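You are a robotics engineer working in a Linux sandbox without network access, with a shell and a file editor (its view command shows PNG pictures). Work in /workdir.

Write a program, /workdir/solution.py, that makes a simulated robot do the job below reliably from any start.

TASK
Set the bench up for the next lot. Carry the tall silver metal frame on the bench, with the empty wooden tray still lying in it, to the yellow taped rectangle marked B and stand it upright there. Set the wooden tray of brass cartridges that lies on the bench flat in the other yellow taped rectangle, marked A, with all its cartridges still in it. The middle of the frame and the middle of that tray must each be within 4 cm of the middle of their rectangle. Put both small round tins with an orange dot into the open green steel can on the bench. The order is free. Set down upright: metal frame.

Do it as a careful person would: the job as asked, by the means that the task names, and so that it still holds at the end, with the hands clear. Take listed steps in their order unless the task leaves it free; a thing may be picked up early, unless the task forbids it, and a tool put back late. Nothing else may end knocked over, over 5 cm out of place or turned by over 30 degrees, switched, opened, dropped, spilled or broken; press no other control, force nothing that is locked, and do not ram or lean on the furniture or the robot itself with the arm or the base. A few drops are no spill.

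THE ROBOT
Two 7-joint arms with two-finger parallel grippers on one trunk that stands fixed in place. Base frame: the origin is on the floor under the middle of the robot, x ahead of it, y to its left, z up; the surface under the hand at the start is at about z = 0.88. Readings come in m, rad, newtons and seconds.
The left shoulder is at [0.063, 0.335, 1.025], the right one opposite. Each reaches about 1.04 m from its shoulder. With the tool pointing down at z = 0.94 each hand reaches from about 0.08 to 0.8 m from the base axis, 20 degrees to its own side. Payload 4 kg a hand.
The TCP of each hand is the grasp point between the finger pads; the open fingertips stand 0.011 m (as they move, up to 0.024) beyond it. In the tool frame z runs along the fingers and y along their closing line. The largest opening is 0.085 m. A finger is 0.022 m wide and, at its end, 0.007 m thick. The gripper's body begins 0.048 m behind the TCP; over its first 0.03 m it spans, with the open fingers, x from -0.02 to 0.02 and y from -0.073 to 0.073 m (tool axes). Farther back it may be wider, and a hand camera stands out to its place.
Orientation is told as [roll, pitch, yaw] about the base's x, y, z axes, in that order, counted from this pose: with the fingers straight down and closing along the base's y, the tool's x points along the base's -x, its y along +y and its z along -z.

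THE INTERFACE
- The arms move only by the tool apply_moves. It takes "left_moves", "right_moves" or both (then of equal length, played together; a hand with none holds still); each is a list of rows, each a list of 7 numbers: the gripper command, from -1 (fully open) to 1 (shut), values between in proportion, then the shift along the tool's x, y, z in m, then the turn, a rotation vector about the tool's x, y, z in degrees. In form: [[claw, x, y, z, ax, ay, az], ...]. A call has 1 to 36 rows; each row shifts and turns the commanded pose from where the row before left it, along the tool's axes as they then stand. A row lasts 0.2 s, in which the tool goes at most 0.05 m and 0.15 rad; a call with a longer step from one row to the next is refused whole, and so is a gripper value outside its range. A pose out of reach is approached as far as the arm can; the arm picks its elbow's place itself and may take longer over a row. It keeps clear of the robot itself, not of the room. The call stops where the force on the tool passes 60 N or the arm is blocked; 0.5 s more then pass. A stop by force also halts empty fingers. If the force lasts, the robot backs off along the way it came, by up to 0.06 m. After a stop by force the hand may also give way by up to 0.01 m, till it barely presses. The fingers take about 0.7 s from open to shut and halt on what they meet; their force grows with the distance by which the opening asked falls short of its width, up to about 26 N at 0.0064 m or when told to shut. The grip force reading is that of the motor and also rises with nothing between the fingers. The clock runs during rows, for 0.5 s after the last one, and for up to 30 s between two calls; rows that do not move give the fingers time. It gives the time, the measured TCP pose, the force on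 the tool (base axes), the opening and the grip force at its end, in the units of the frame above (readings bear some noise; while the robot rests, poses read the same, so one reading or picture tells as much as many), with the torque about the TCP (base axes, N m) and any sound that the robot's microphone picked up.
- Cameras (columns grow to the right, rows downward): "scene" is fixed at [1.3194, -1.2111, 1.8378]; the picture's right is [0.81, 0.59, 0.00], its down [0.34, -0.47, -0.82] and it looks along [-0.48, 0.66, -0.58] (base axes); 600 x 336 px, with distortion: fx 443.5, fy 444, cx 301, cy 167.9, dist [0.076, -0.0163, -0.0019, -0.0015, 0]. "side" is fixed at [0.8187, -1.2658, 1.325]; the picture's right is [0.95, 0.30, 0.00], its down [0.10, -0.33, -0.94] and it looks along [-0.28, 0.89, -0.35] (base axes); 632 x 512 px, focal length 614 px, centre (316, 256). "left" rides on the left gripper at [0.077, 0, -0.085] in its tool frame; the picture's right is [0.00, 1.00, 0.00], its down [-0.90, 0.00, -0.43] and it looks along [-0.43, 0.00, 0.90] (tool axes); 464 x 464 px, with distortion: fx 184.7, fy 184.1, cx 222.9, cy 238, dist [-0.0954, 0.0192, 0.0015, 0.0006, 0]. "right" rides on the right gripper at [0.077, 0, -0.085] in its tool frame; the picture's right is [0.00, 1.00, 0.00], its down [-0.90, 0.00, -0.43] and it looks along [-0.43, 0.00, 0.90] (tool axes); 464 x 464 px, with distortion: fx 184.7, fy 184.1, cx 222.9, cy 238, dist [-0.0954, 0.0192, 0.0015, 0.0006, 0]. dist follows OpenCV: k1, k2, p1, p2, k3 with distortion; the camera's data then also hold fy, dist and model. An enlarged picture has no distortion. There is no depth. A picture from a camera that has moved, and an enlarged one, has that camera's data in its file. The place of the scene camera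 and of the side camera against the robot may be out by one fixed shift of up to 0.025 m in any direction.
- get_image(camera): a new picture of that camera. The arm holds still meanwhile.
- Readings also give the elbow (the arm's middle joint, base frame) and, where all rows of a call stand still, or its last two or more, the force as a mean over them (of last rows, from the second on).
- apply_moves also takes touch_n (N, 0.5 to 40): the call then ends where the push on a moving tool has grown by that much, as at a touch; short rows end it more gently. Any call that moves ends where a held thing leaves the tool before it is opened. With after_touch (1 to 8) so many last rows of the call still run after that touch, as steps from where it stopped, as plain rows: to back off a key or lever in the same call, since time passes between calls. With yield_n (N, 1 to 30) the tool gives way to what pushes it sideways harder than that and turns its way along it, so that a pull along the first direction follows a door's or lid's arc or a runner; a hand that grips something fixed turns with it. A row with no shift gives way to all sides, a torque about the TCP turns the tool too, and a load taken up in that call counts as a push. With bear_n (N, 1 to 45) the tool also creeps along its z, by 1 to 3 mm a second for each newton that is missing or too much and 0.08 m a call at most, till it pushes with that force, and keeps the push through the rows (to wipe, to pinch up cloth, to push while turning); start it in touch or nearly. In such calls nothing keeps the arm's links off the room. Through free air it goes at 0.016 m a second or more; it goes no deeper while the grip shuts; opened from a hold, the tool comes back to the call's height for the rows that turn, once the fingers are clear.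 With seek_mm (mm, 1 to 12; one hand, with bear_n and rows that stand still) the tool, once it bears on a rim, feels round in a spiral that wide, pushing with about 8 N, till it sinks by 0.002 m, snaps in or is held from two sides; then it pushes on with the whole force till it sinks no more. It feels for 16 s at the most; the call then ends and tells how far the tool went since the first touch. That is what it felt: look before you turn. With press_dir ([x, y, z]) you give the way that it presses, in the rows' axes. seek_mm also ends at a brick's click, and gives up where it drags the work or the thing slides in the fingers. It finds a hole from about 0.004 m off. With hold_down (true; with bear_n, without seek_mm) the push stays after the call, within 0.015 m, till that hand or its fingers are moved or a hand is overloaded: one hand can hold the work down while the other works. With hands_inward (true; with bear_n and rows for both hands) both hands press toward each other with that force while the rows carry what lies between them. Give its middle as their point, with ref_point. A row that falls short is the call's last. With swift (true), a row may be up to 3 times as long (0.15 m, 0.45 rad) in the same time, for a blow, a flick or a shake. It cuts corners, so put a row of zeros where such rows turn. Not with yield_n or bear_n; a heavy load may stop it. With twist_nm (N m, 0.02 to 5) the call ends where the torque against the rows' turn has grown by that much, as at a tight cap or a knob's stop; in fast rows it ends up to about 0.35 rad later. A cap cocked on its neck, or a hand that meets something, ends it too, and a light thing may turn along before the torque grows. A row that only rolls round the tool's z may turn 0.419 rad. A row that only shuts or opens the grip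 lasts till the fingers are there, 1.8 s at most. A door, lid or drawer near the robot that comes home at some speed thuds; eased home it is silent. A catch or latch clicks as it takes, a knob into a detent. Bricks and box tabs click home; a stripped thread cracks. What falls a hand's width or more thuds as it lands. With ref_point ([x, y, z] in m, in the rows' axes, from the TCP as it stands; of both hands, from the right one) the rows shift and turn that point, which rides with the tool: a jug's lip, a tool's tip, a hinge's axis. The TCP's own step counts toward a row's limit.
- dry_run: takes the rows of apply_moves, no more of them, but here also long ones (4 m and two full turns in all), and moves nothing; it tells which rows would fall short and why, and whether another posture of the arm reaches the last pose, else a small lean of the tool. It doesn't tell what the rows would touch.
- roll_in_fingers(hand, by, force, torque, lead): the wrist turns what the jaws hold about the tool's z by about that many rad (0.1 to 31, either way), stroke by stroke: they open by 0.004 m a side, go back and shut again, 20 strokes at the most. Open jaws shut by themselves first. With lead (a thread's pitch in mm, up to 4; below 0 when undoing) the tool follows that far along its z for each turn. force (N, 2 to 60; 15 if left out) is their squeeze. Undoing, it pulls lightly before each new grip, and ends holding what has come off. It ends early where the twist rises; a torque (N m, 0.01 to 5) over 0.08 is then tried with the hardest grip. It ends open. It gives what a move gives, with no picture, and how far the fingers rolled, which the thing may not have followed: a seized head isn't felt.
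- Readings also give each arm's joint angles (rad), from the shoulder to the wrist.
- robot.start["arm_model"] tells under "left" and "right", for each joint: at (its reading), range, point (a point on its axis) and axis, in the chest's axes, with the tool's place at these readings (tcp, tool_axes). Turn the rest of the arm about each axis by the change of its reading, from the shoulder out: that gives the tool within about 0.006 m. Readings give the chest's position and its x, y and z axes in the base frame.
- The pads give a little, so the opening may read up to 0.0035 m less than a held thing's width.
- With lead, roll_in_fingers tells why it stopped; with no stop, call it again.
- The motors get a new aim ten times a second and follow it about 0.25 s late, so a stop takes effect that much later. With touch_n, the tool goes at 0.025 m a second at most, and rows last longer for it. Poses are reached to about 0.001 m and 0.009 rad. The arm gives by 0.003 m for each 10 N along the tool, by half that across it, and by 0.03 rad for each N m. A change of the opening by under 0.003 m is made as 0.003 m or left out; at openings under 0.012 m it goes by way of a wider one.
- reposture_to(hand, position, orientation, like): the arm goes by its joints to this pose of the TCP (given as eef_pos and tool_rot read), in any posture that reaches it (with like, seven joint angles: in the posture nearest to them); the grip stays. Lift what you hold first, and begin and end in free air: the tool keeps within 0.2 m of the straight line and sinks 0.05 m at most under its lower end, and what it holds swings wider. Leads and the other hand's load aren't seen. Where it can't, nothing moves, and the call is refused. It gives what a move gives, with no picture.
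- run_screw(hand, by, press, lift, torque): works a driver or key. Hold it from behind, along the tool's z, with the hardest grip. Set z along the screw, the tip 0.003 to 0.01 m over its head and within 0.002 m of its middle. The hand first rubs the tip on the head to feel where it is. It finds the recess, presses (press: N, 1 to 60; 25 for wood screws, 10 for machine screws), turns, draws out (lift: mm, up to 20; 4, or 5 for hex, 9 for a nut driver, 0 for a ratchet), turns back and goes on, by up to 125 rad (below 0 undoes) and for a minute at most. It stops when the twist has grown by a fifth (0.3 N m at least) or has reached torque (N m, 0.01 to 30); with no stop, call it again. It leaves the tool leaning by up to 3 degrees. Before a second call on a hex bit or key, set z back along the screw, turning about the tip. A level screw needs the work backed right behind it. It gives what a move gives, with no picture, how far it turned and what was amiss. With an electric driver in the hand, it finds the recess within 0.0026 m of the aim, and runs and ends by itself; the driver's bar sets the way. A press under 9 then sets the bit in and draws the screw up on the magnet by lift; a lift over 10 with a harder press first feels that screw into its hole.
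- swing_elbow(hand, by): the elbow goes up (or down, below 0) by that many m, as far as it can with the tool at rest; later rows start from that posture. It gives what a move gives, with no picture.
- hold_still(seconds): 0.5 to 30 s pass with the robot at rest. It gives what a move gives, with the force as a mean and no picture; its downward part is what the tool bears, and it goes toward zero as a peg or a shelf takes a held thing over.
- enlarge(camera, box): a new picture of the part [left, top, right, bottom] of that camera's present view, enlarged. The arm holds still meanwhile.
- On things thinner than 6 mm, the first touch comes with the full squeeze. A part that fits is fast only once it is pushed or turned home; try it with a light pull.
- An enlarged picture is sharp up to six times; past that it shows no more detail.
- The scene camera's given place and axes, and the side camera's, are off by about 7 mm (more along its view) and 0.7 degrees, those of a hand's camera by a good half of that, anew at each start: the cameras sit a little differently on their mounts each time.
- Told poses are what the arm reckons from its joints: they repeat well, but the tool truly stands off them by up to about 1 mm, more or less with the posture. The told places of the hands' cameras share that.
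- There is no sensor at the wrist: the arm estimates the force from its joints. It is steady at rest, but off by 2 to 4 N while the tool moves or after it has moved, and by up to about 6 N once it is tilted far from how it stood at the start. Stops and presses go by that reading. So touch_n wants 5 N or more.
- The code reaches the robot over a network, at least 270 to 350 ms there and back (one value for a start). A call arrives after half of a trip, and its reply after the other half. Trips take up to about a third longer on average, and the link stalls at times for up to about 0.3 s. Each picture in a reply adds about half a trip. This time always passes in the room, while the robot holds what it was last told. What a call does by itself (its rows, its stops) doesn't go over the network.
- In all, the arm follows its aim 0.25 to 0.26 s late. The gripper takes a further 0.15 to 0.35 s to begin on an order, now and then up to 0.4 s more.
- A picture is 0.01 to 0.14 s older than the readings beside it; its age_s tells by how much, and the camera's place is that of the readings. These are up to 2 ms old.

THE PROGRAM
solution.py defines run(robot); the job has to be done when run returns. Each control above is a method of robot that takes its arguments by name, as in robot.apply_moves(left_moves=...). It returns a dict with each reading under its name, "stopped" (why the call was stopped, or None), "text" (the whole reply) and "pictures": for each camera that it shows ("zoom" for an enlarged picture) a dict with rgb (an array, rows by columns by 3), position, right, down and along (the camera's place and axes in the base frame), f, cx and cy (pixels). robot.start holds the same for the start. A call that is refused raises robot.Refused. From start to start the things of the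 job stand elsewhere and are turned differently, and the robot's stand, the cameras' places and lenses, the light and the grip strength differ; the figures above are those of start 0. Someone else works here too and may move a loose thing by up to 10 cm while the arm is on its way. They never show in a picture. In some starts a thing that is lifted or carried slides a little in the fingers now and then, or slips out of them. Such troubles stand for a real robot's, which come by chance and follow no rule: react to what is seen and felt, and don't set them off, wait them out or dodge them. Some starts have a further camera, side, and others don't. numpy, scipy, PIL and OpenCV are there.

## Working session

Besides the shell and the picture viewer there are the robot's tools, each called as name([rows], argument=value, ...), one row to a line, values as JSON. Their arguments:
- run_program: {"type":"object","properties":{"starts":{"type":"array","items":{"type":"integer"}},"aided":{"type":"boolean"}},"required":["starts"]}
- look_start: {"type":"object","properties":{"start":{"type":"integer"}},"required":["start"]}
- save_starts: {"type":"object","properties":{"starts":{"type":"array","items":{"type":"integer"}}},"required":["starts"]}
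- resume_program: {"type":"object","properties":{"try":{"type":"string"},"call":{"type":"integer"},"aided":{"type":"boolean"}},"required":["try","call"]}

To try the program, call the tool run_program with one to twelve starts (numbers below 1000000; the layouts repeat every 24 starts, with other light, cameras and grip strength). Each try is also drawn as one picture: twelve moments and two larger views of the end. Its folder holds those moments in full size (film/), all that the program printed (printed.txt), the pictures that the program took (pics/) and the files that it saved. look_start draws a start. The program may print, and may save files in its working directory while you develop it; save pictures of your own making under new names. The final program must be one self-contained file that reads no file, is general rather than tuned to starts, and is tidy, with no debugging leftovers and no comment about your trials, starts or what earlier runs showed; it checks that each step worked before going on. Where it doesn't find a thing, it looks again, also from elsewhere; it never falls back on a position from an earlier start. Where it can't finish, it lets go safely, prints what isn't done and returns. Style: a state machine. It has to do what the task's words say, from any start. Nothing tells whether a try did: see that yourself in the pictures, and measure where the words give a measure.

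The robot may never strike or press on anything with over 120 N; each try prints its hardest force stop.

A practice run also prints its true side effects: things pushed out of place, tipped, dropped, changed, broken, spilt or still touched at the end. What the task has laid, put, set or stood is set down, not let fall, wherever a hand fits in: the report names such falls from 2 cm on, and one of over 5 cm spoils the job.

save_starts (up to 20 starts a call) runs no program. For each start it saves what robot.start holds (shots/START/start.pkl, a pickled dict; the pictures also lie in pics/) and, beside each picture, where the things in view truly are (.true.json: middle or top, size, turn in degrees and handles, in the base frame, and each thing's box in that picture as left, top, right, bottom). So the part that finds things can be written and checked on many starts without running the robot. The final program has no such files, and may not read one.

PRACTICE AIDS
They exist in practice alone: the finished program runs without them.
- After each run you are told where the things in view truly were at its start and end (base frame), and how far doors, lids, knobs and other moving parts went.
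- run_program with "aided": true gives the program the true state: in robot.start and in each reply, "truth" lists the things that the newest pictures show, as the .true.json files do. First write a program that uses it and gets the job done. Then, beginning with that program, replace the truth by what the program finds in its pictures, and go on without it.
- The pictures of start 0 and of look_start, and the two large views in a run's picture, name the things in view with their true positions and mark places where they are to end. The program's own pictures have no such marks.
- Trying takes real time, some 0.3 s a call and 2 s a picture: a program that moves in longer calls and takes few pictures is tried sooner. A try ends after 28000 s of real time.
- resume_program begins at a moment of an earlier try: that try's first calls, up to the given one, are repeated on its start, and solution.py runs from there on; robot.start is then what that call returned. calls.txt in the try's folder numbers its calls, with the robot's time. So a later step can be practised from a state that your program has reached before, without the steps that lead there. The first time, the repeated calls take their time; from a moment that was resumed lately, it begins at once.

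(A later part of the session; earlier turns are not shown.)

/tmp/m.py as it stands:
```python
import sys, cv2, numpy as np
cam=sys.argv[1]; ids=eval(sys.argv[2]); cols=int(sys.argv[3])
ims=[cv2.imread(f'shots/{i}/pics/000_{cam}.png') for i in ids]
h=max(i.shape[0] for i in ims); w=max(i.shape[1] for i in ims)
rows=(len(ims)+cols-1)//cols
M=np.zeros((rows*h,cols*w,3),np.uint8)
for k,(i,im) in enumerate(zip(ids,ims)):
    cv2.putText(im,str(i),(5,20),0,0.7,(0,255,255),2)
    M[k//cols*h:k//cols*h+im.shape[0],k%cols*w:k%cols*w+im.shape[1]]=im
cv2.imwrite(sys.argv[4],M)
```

View /workdir/v/m_scene.png

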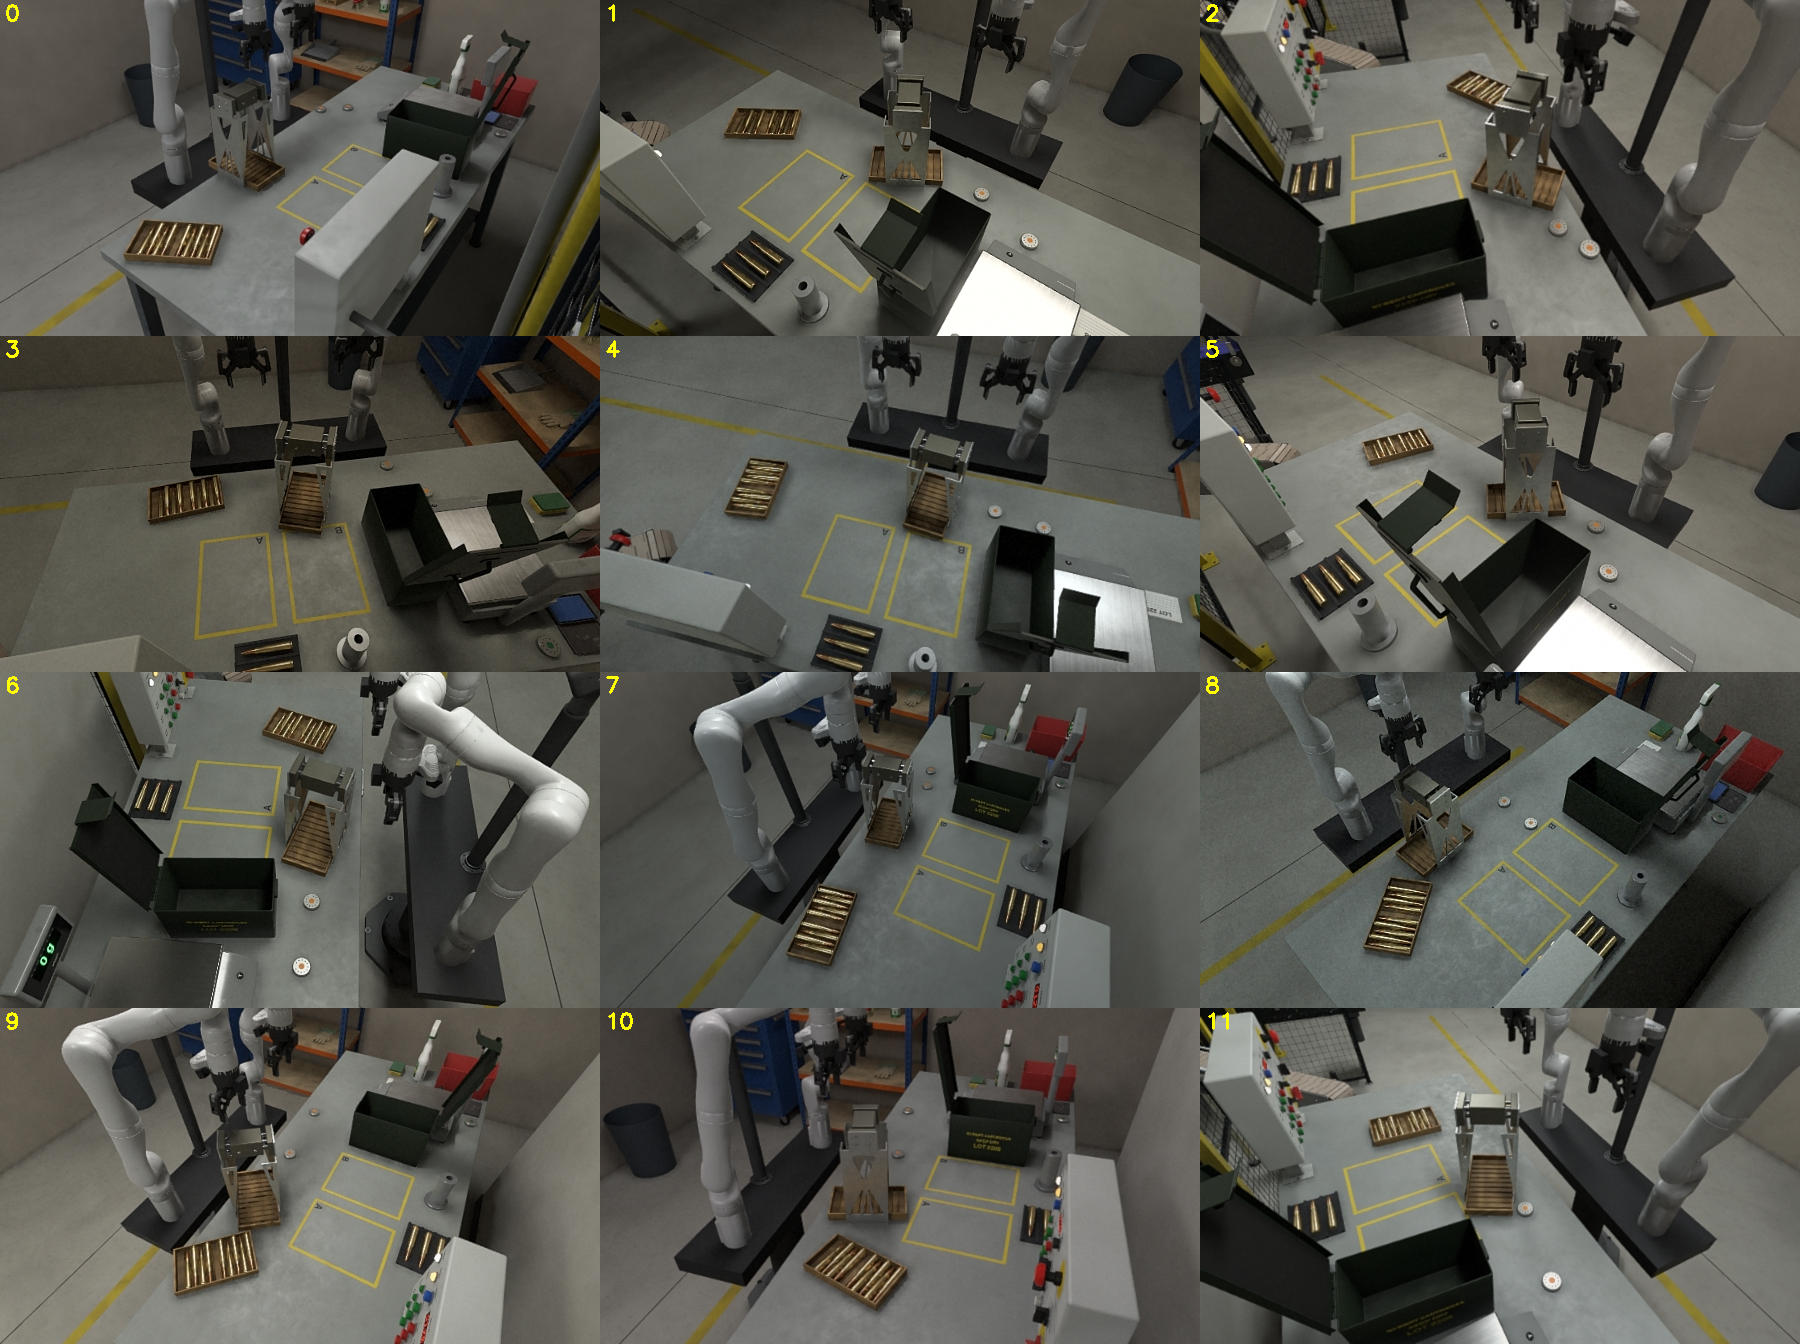

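View /workdir/v/m_right.png

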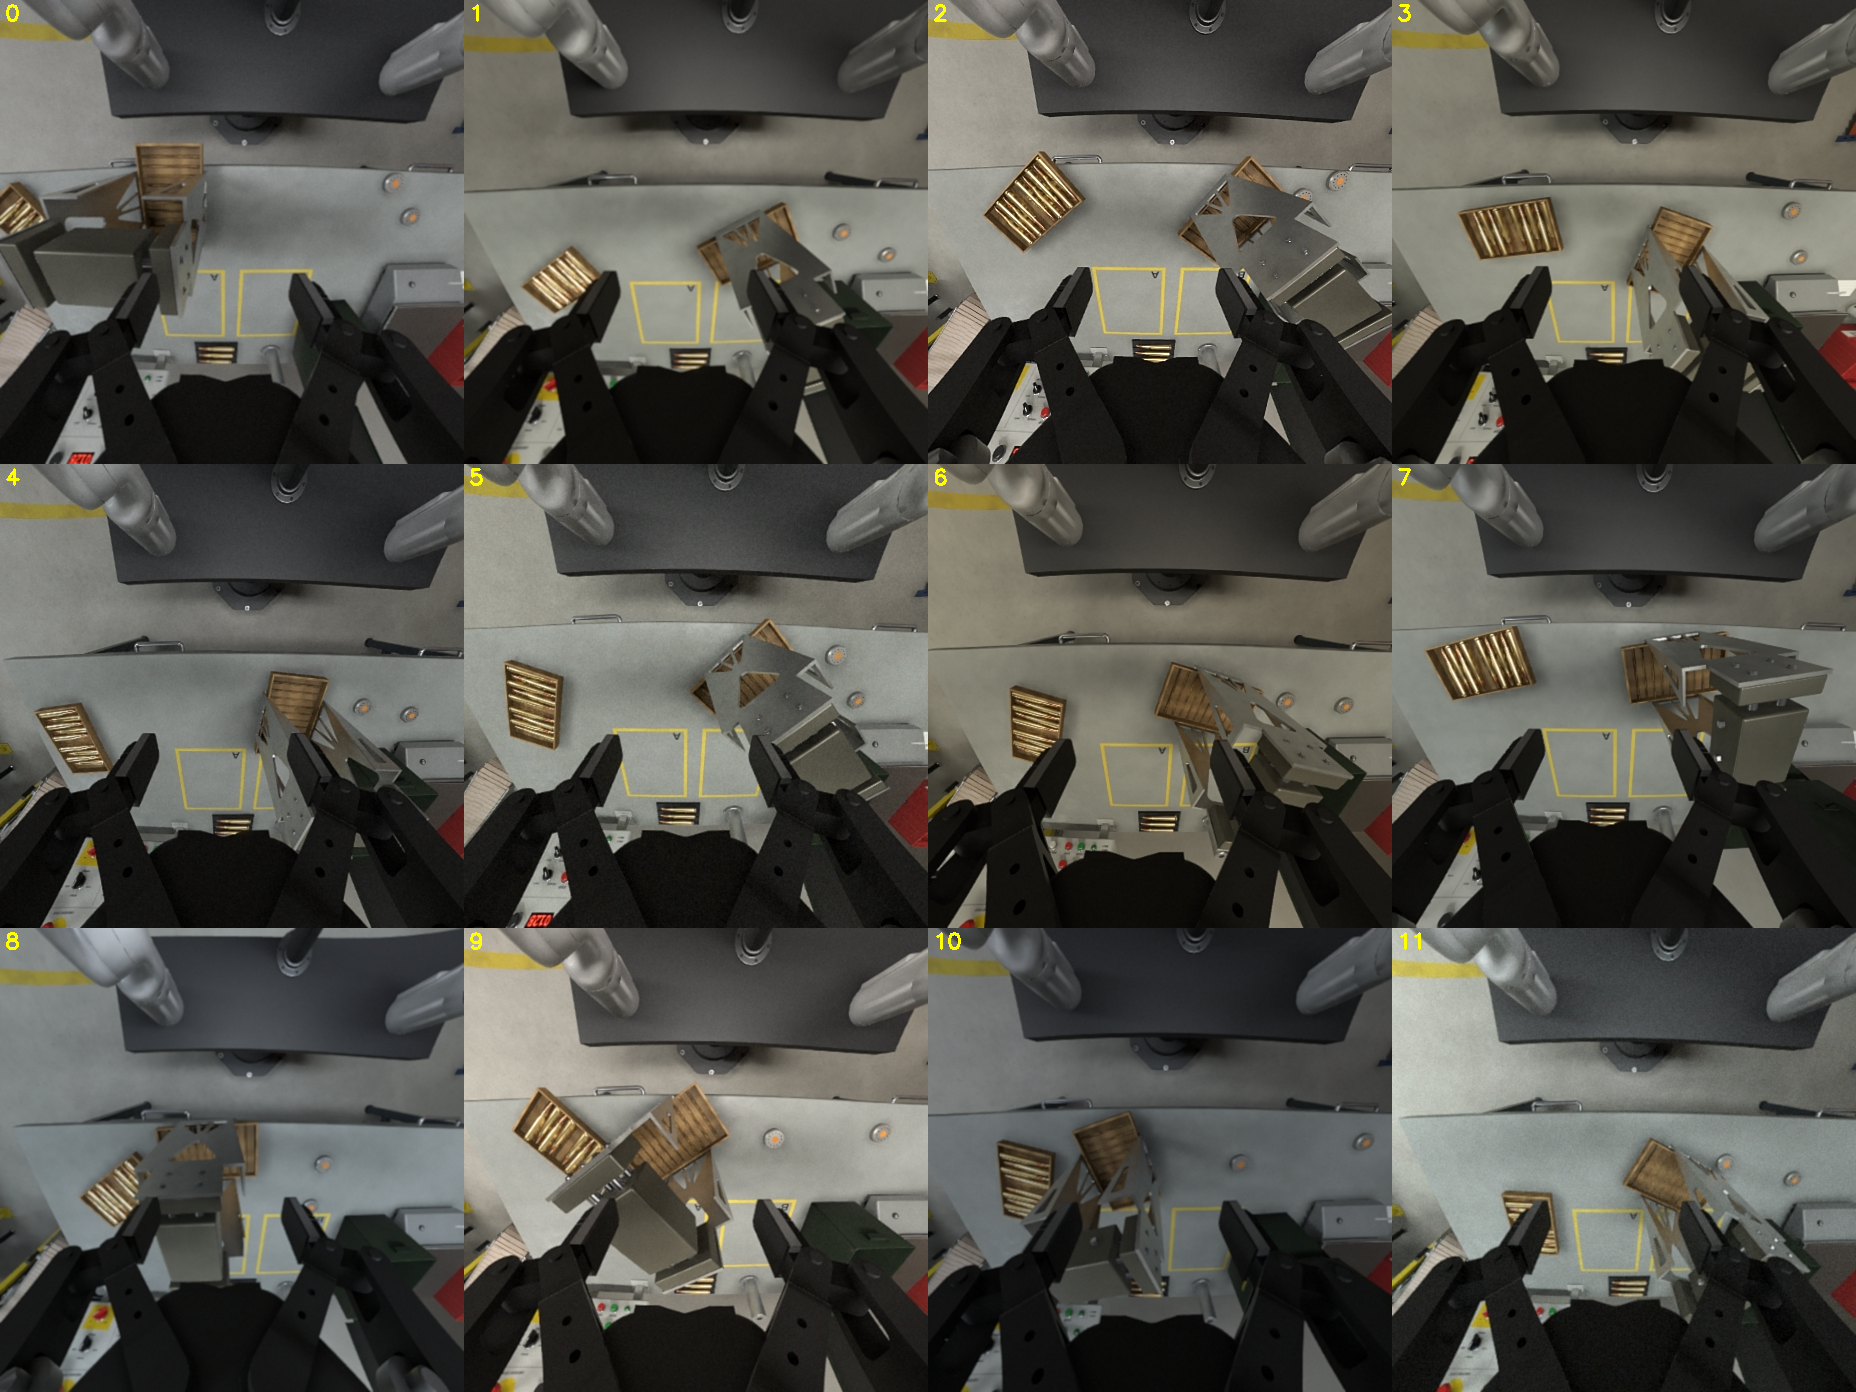

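View /workdir/v/m_side.png

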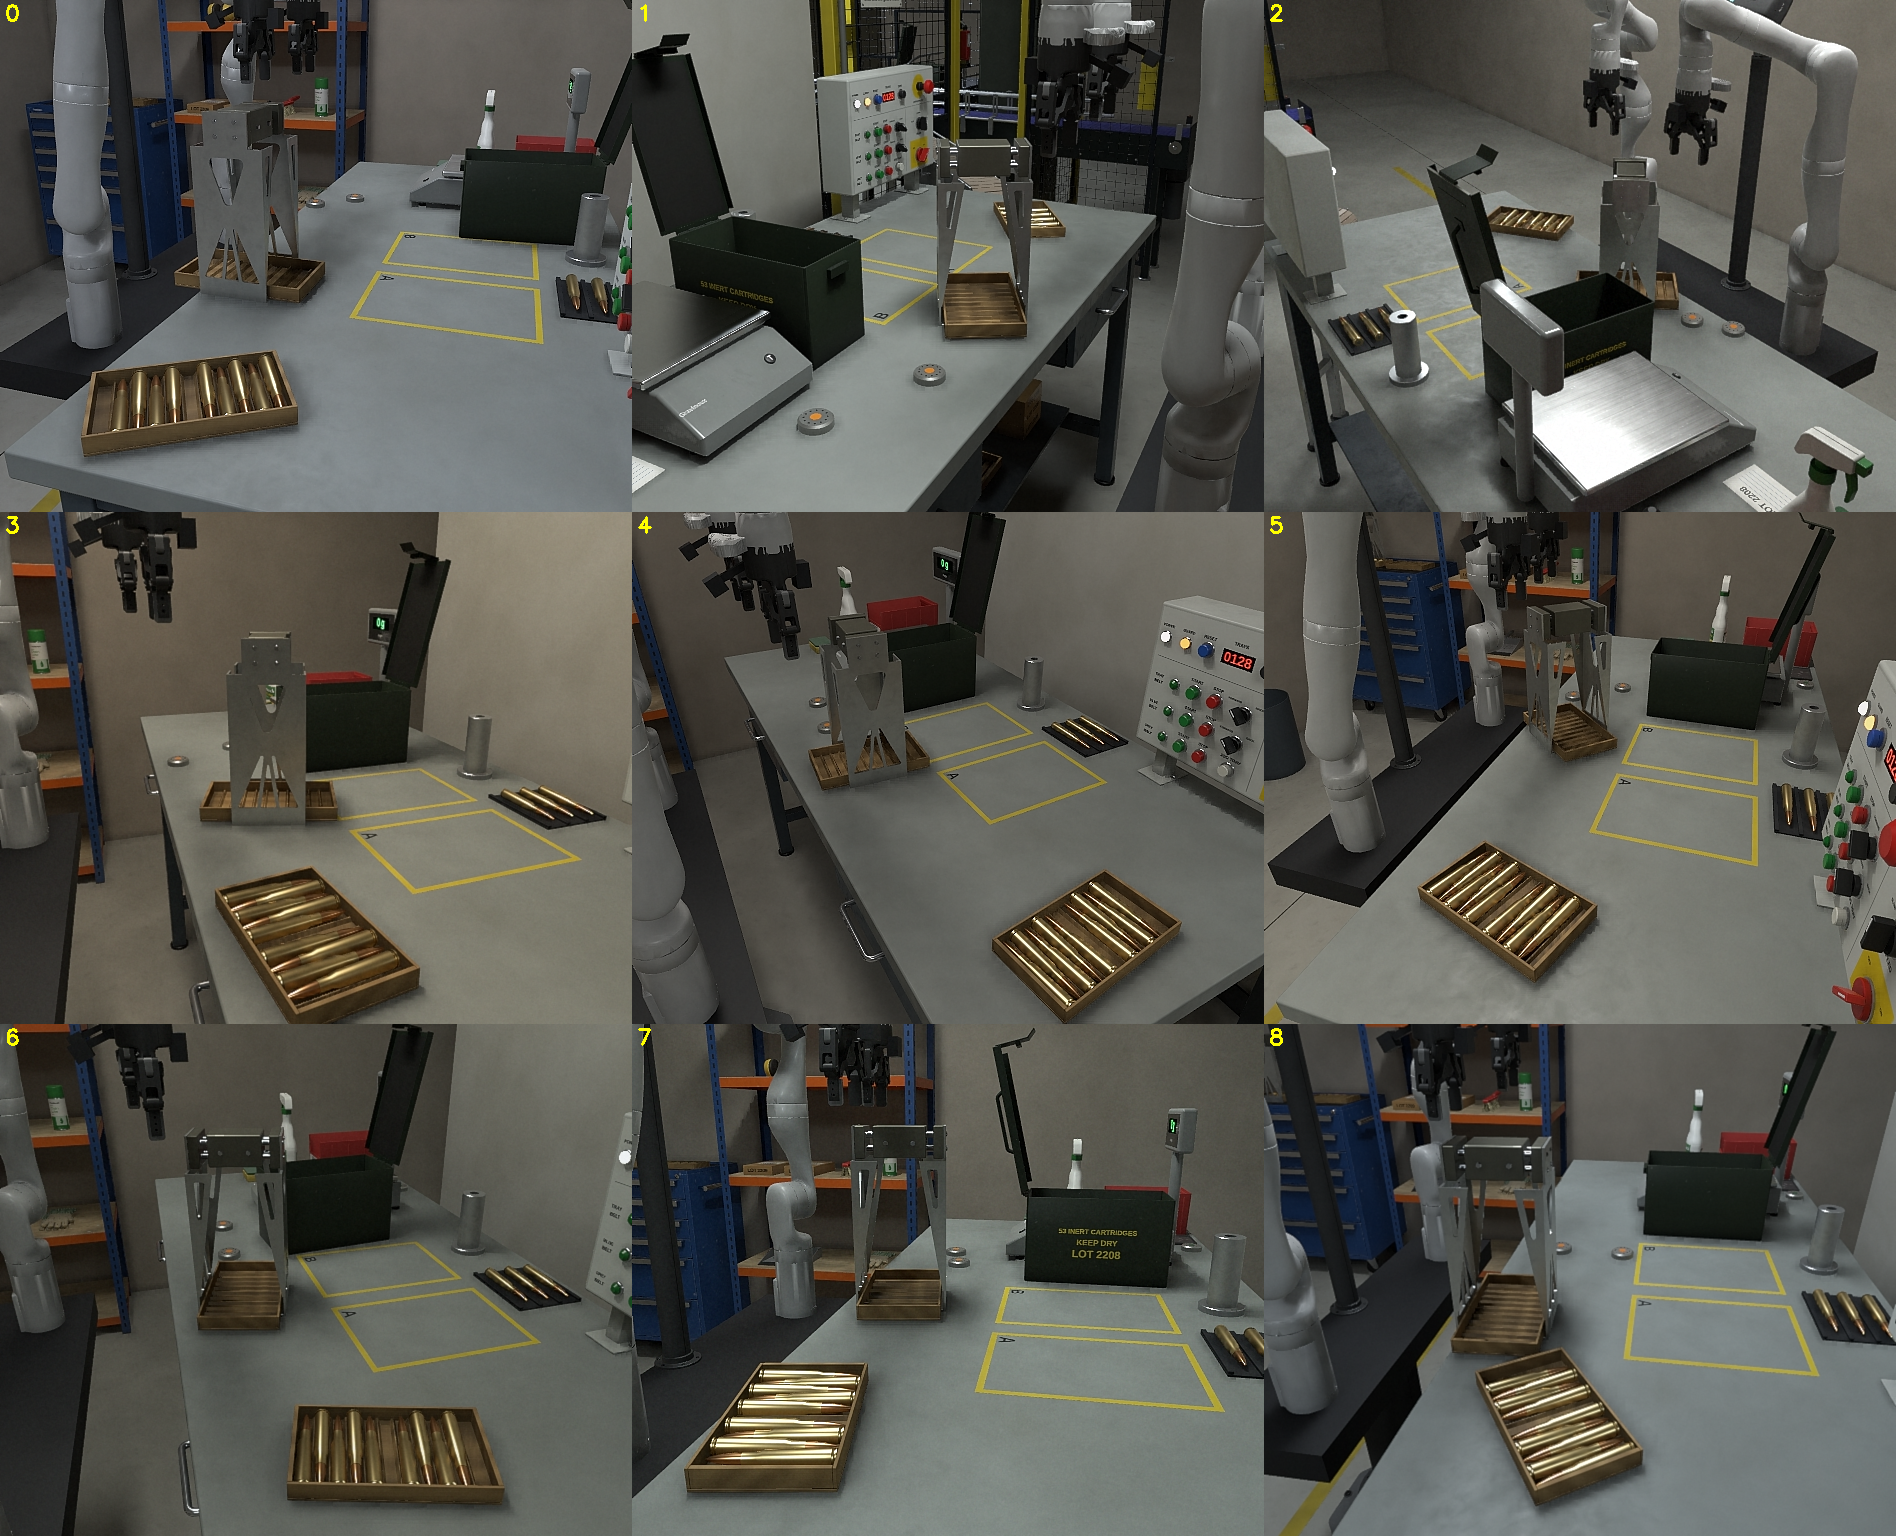

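```bash
cd /workdir; python3 /tmp/m.py scene "range(12,24)" 3 v/m_scene2.png; python3 /tmp/m.py side "range(9,18)" 3 v/m_side2.png; python3 /tmp/m.py side "range(18,24)" 3 v/m_side3.png
```

```text
(no output)
```

View /workdir/v/m_scene2.png

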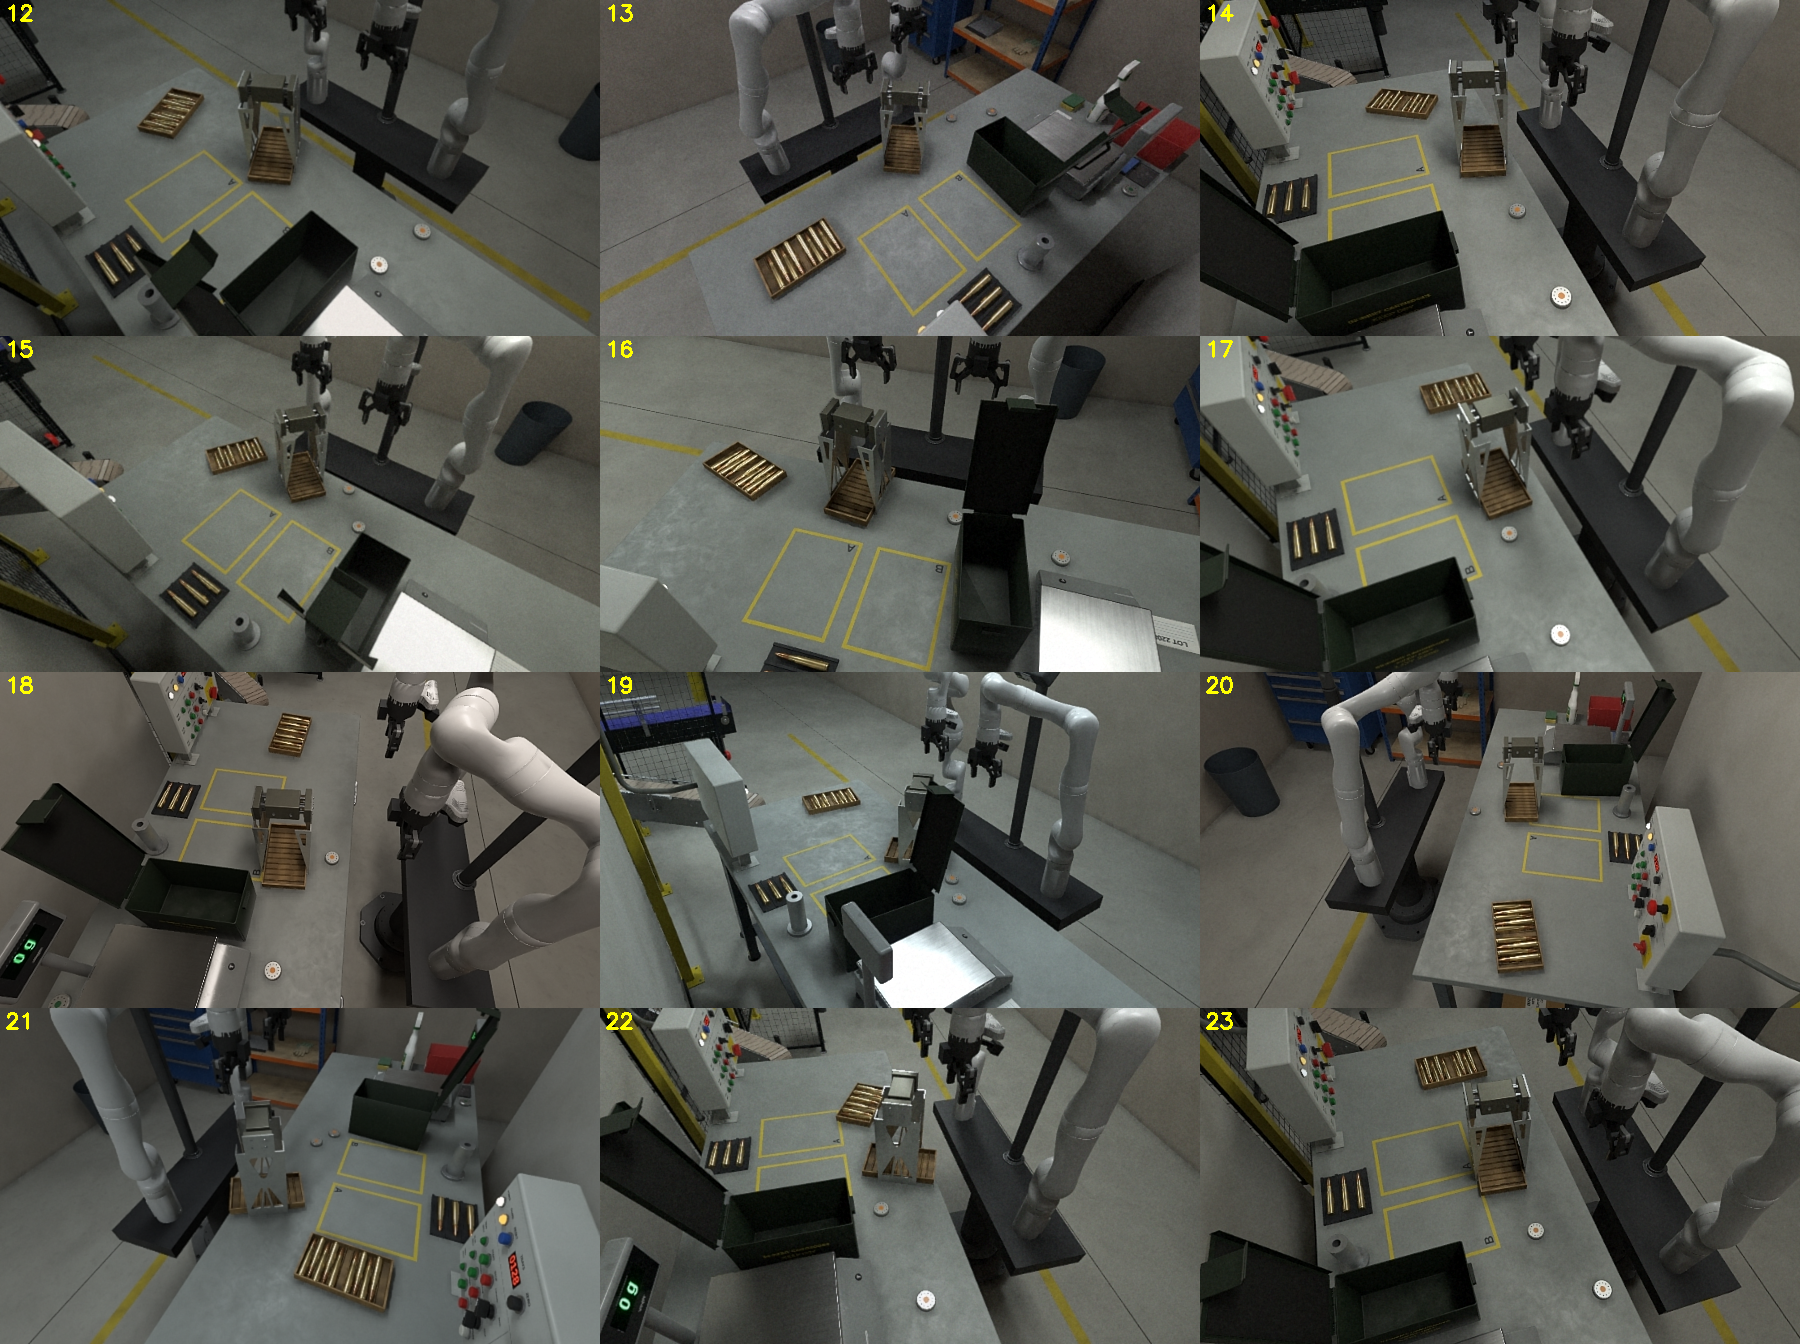

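View /workdir/v/m_side2.png

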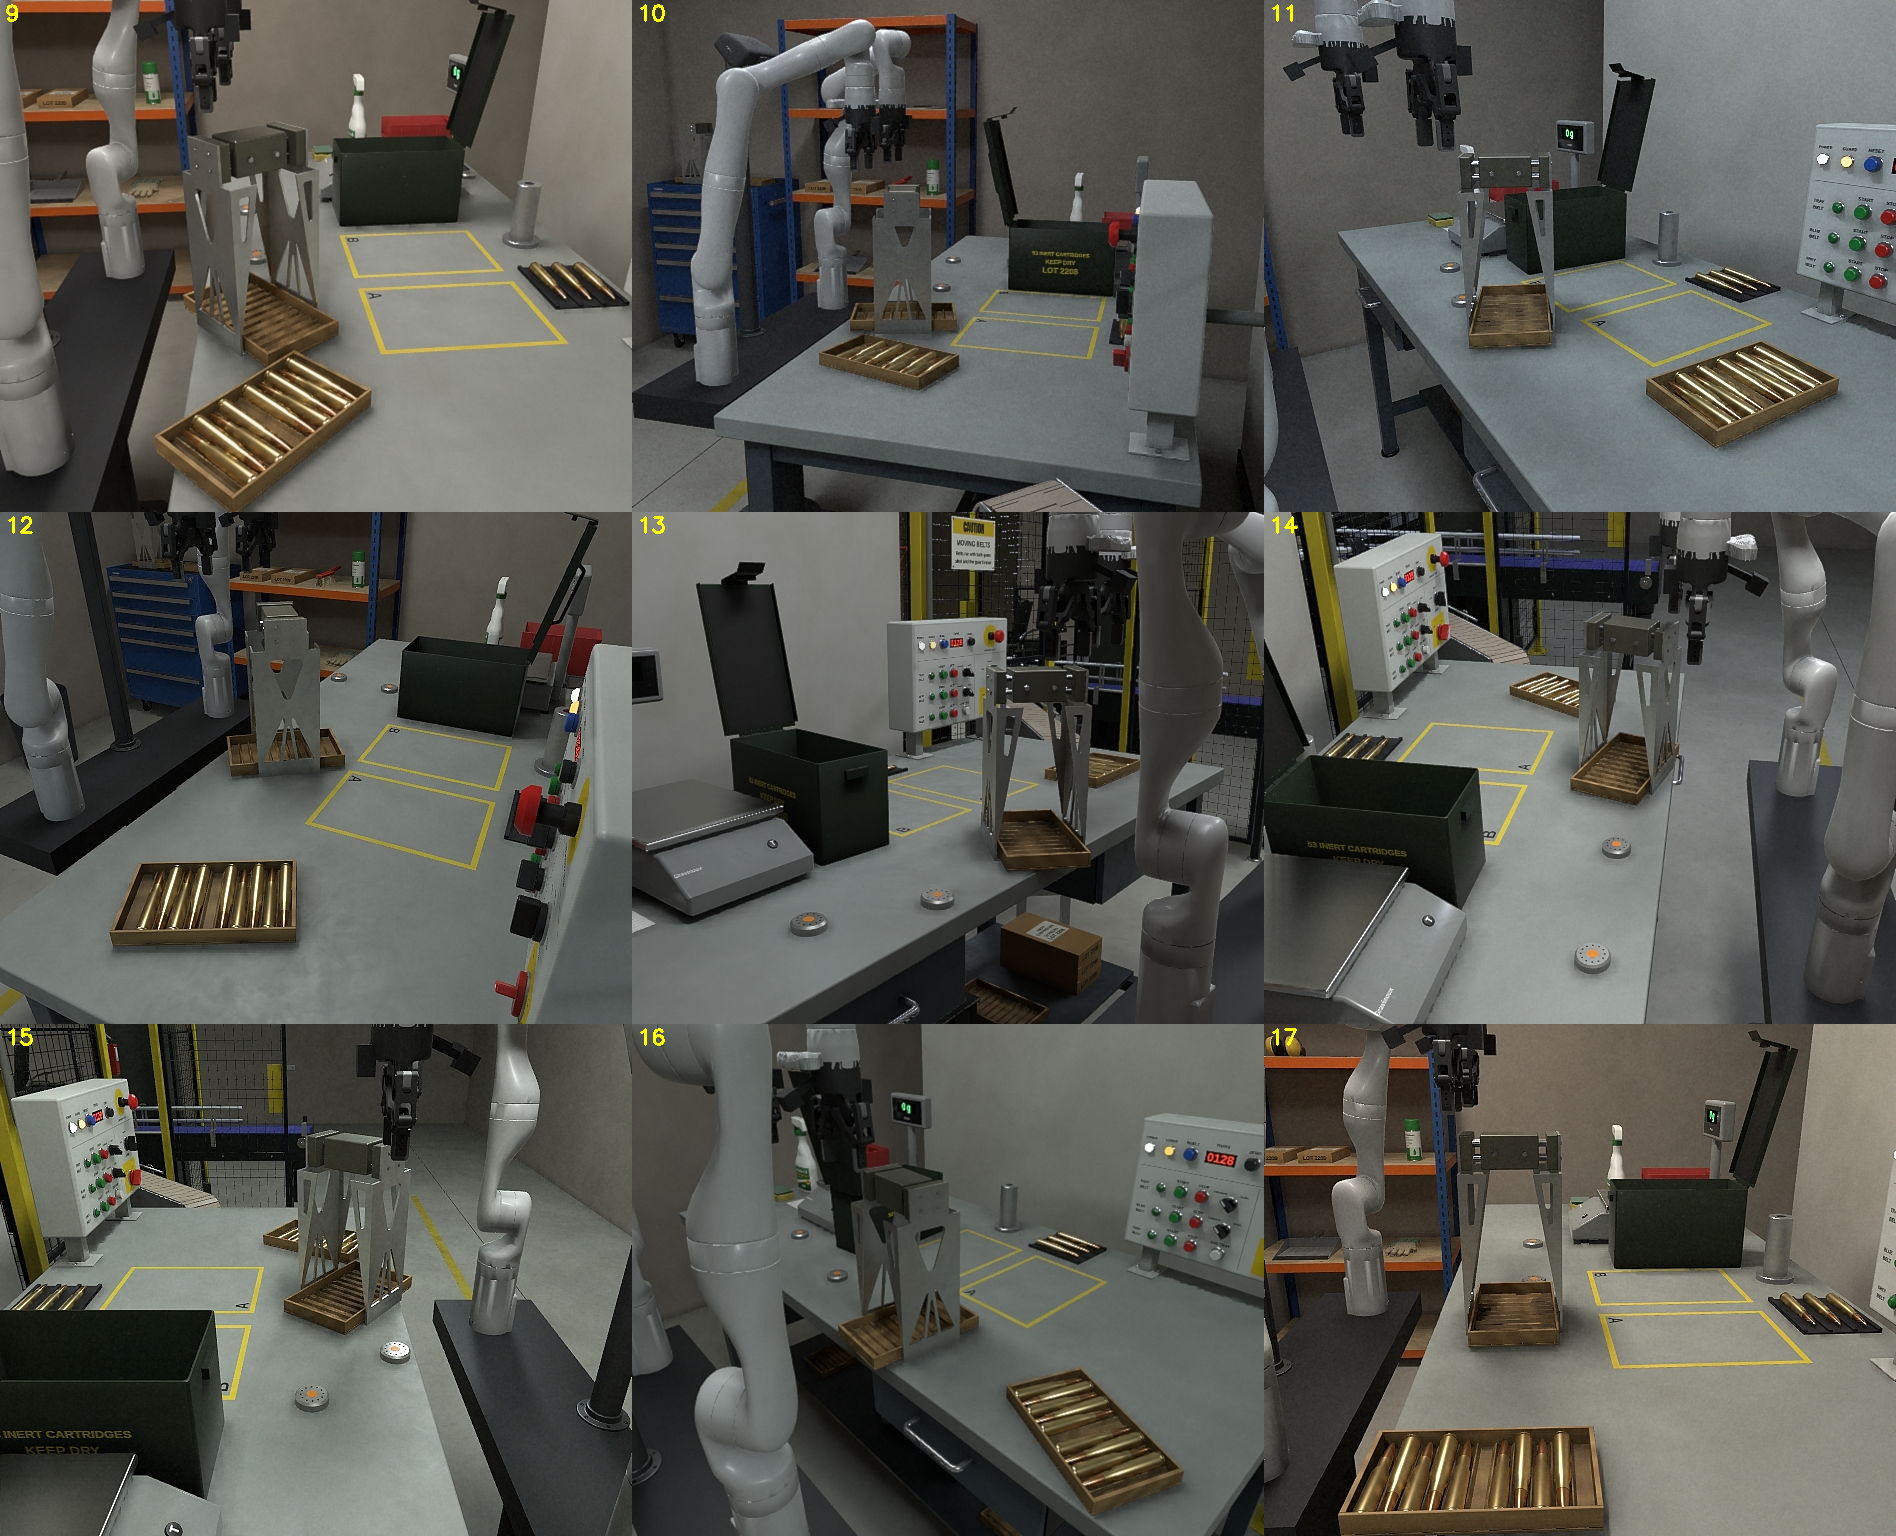

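```bash
cd /workdir; mkdir -p dev; cat > dev/xlib.py <<'E'
import numpy as np, pickle, cv2
from scipy.spatial.transform import Rotation as Rot
R0=np.diag([-1.,1,-1])
def rpy2R(r): return Rot.from_euler('xyz',r).as_matrix()@R0
def R2rpy(R): return Rot.from_matrix(R@R0).as_euler('xyz')
def Rd(r,p,y): return rpy2R(np.radians([r,p,y]))
class X:
    def __init__(s,robot):
        s.r=robot; s.s=robot.start; s.g={'left':-1,'right':-1}; s.n=0; s.log=[]
    def pose(s,h): return np.array(s.s[h+'_eef_pos']),rpy2R(s.s[h+'_tool_rot'])
    def rep(s,h,tag=''):
        d=s.s
        print(tag,'t',d['t'],h,d[h+'_eef_pos'],d[h+'_tool_rot'],'F',d[h+'_contact_force'],'M',d[h+'_moment'],'w',d[h+'_gripper_width'],d[h+'_finger_force'],'q',d[h+'_joint angles'],'el',d[h+'_elbow'],'STOP',d['stopped'])
    def rows(s,h,p,R,step,turn,p0=None,Ra=None):
        if p0 is None: p0,Ra=s.pose(h)
        if R is None: R=Ra
        rv=Rot.from_matrix(Ra.T@R).as_rotvec()
        n=max(1,int(np.ceil(max(np.linalg.norm(p-p0)/step,np.linalg.norm(rv)/turn))))
        rows=[];Rc=Ra
        for i in range(n):
            rows.append([s.g[h],*(Rc.T@(p-p0)/n),*np.degrees(rv/n)])
            Rc=Rc@Rot.from_rotvec(rv/n).as_matrix()
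        return [[float(v) for v in r] for r in rows]
    def go(s,h,p,R=None,step=0.04,turn=0.12,tag='go',**kw):
        rows=s.rows(h,np.array(p,float),R,step,turn)
        for i in range(0,len(rows),36):
            s.s=s.r.apply_moves(**{h+'_moves':rows[i:i+36]},**kw)
            if s.s['stopped']: break
        s.rep(h,tag); return s.s
    def by(s,h,d,**kw): return s.go(h,s.pose(h)[0]+np.array(d),**kw)
    def grip(s,h,g,n=1):
        s.g[h]=g; s.s=s.r.apply_moves(**{h+'_moves':[[g,0,0,0,0,0,0]]*n}); s.rep(h,'grip')
    def width(s,h,w): s.grip(h,float(np.clip(1-2*w/0.085,-1,1)))
    def still(s,h,t=0.6): s.s=s.r.hold_still(seconds=t); s.rep(h,'still')
    def pic(s,c):
        o=s.r.get_image(camera=c); return o['pictures'][c]
    def zoom(s,c,box):
        o=s.r.enlarge(camera=c,box=[int(b) for b in box]); return o['pictures']['zoom']
    def zoom_at(s,c,P,rad):
        cam=s.r.start['pictures'][c]; d=np.array(P)-cam['position']; z=d@cam['along']
        u=cam['cx']+cam['f']*(d@cam['right'])/z; v=cam['cy']+cam['f']*(d@cam['down'])/z; r=cam['f']*rad/z
        H,W=cam['rgb'].shape[:2]
        return s.zoom(c,[max(0,u-r),max(0,v-r),min(W,u+r),min(H,v+r)])
E
cat > dev/e1.py <<'E'
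def run(robot):
    x=X(robot)
    print(robot.start.get('truth'))
    x.zoom_at('side',[0.515,0.041,1.045],0.2)
    x.zoom_at('side',[0.515,0.041,1.18],0.1)
    x.zoom_at('side',[0.32,0.198,1.33],0.15)
    o=x.by('left',[0,0,0.1]); print(o['text']); print(o.keys(), o['pictures'].keys())
    x.by('right',[0,0,0.1])
    x.go('left',[0.3,0.45,1.3],Rd(0,0,0))
    x.go('right',[0.53,0.04,1.27],Rd(0,-25,30))
    x.pic('right')
    x.zoom('right',[120,120,340,340])
    x.go('right',[0.45,-0.1,1.33],Rd(0,-25,30))
    x.pic('right')
    x.go('right',[0.5,-0.4,1.3],Rd(0,0,0))
    x.go('right',[0.643,-0.529,1.02],Rd(0,-15,-57+90))
    x.pic('right')
    x.zoom('right',[120,120,340,340])
    x.go('left',[0.6,0.33,1.2],Rd(0,-30,0))
    x.pic('left')
    x.go('left',[0.76,0.31,1.18],Rd(0,-40,0))
    x.pic('left')
    x.pic('side'); x.pic('scene')
    print(robot.dry_run(left_moves=[[-1,0,0,0.3,0,0,0]])['text'])
E
cat dev/xlib.py dev/e1.py > solution.py
```

```text
(no output)
```

run_program(starts=[1], aided=true)

```text
start 1: the program ran to its end; ended at 24 s after 22 calls; force stops 0; side effects: none; picture: runs/003_start1/film.png
truly, at the start (base frame, m): metal frame middle [0.515, 0.041, 1.045], turned 30.0 degrees; taped spot B top [0.8, 0.07, 0.88], turned -90.0 degrees; part-filled wooden tray middle [0.643, -0.529, 0.893], turned -147.0 degrees; taped spot A top [0.8, -0.2, 0.88], turned -90.0 degrees; orange-dot desiccant tin middle [0.476, 0.313, 0.887], turned 11.0 degrees; lot 2208 steel can top [0.8, 0.31, 0.883], turned 90.0 degrees; orange-dot desiccant tin middle [0.555, 0.503, 0.887], turned 153.0 degrees; empty wooden tray middle [0.515, 0.041, 0.897], turned 30.0 degrees
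truly, at the end (base frame, m): metal frame middle [0.515, 0.041, 1.045], turned 30.0 degrees; taped spot B top [0.8, 0.07, 0.88], turned -90.0 degrees; part-filled wooden tray middle [0.643, -0.529, 0.893], turned -147.0 degrees; taped spot A top [0.8, -0.2, 0.88], turned -90.0 degrees; orange-dot desiccant tin middle [0.476, 0.313, 0.887], turned 11.0 degrees; lot 2208 steel can top [0.8, 0.31, 0.883], turned 90.0 degrees; orange-dot desiccant tin middle [0.555, 0.503, 0.887], turned 153.0 degrees; brass cartridge middle [0.584, -0.439, 0.893], turned -54.0 degrees; brass cartridge middle [0.596, -0.457, 0.893], turned -54.0 degrees; brass cartridge middle [0.608, -0.475, 0.893], turned -54.0 degrees; brass cartridge middle [0.619, -0.493, 0.893], turned -54.0 degrees; can lid middle [0.991, 0.31, 1.209], turned to 103.0 degrees (shut 0.0, open 103.0); brass cartridge middle [0.631, -0.511, 0.893], turned -54.0 degrees; lot 2208 steel can middle [0.796, 0.31, 0.971], turned 90.0 degrees; brass cartridge middle [0.655, -0.547, 0.893], turned -54.0 degrees; brass cartridge middle [0.666, -0.565, 0.893], turned -54.0 degrees
truly, parts that move: can lid turns from 0 (shut) to 103 (open) degrees: 103 at the start, 103 to 103 on the way, 103 at the end
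th: 0.0852
right_finger_force: 0.0
right_joint angles: [0.527, 0.148, -0.077, 1.028, 0.012, 1.967, 2.541]
right_elbow: [0.1161, -0.304, 1.4411]
left joints allow a turn about the tool's z of: [0.349, -5.585]
chest position: [-0.0, 0.0, 1.0247]
chest axes: [[1.0, 0.0, 0.0], [0.0, 1.0, 0.0], [0.0, 0.0, 1.0]]
dict_keys(['stopped', 'text', 't', 'left_eef_pos', 'left_tool_rot', 'left_contact_force', 'left_moment', 'left_gripper_width', 'left_finger_force', 'left_joint angles', 'left_elbow', 'left hand out of reach, approached as far as the arm can', 'right_eef_pos', 'right_tool_rot', 'right_contact_force', 'right_moment', 'right_gripper_width', 'right_finger_force', 'right_joint angles', 'right_elbow', "left joints allow a turn about the tool's z of", 'chest position', 'chest axes', 'truth', 'pictures']) dict_keys([])
go t 3.5 right [0.3517, -0.1349, 1.2755] [0.0, 0.0, -0.002] F [-0.8, 0.3, -1.4] M [-0.09, -0.29, -0.07] w 0.0852 0.1 q [0.529, 0.175, -0.079, 0.915, 0.016, 2.053, 2.539] el [0.126, -0.2979, 1.439] STOP None
go t 4.7 left [0.3157, 0.2469, 1.2839] [-0.004, -0.005, 0.0] F [0.6, -2.2, 0.5] M [0.33, 0.17, 0.17] w 0.0852 0.1 q [0.421, -0.028, 0.106, 1.108, 0.0, 2.054, 2.829] el [0.0521, 0.339, 1.4452] STOP None
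go t 7.0 right [0.5299, 0.0411, 1.2711] [0.004, -0.436, 0.524] F [-0.7, -0.4, -1.5] M [0.08, -0.25, -0.09] w 0.0852 0.1 q [0.658, 0.487, -0.124, 0.574, 0.152, 1.653, 2.957] el [0.2179, -0.2139, 1.397] STOP None
go t 9.9 right [0.4479, -0.1004, 1.3299] [-0.003, -0.44, 0.527] F [-0.4, -0.8, -0.7] M [0.02, -0.1, 0.03] w 0.0852 0.1 q [0.192, 0.154, -0.475, 0.866, 0.126, 1.7, 3.065] el [0.1208, -0.3241, 1.4407] STOP None
go t 12.5 right [0.4804, -0.2877, 1.309] [0.03, -0.169, 0.192] F [0.2, -0.3, -0.5] M [-0.01, -0.06, 0.0] w 0.0852 0.1 q [-0.29, 0.351, -0.77, 0.639, 0.286, 2.053, 3.065] el [0.192, -0.377, 1.4221] STOP None
go t 15.4 right [0.5898, -0.4509, 1.1149] [0.005, -0.238, 0.438] F [-0.9, 0.8, -1.6] M [-0.16, -0.24, 0.08] w 0.0852 0.1 q [-0.761, 1.14, -2.182, 1.093, 1.415, 2.049, 3.058] el [0.325, -0.6029, 1.205] STOP None
go t 19.4 left [0.6001, 0.331, 1.2005] [-0.004, -0.527, 0.003] F [0.9, 1.9, 0.7] M [-0.3, 0.2, -0.22] w 0.0852 0.1 q [-0.314, 0.194, -0.398, 1.297, 0.113, 1.14, 3.061] el [0.1331, 0.36, 1.438] STOP None
go t 21.8 left [0.76, 0.3096, 1.1807] [0.004, -0.696, 0.0] F [1.5, 1.3, 1.1] M [-0.14, 0.35, -0.07] w 0.0852 0.0 q [-0.148, 0.49, -0.356, 1.042, 0.295, 0.949, 2.944] el [0.2532, 0.365, 1.3971] STOP None
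every row is in reach
```

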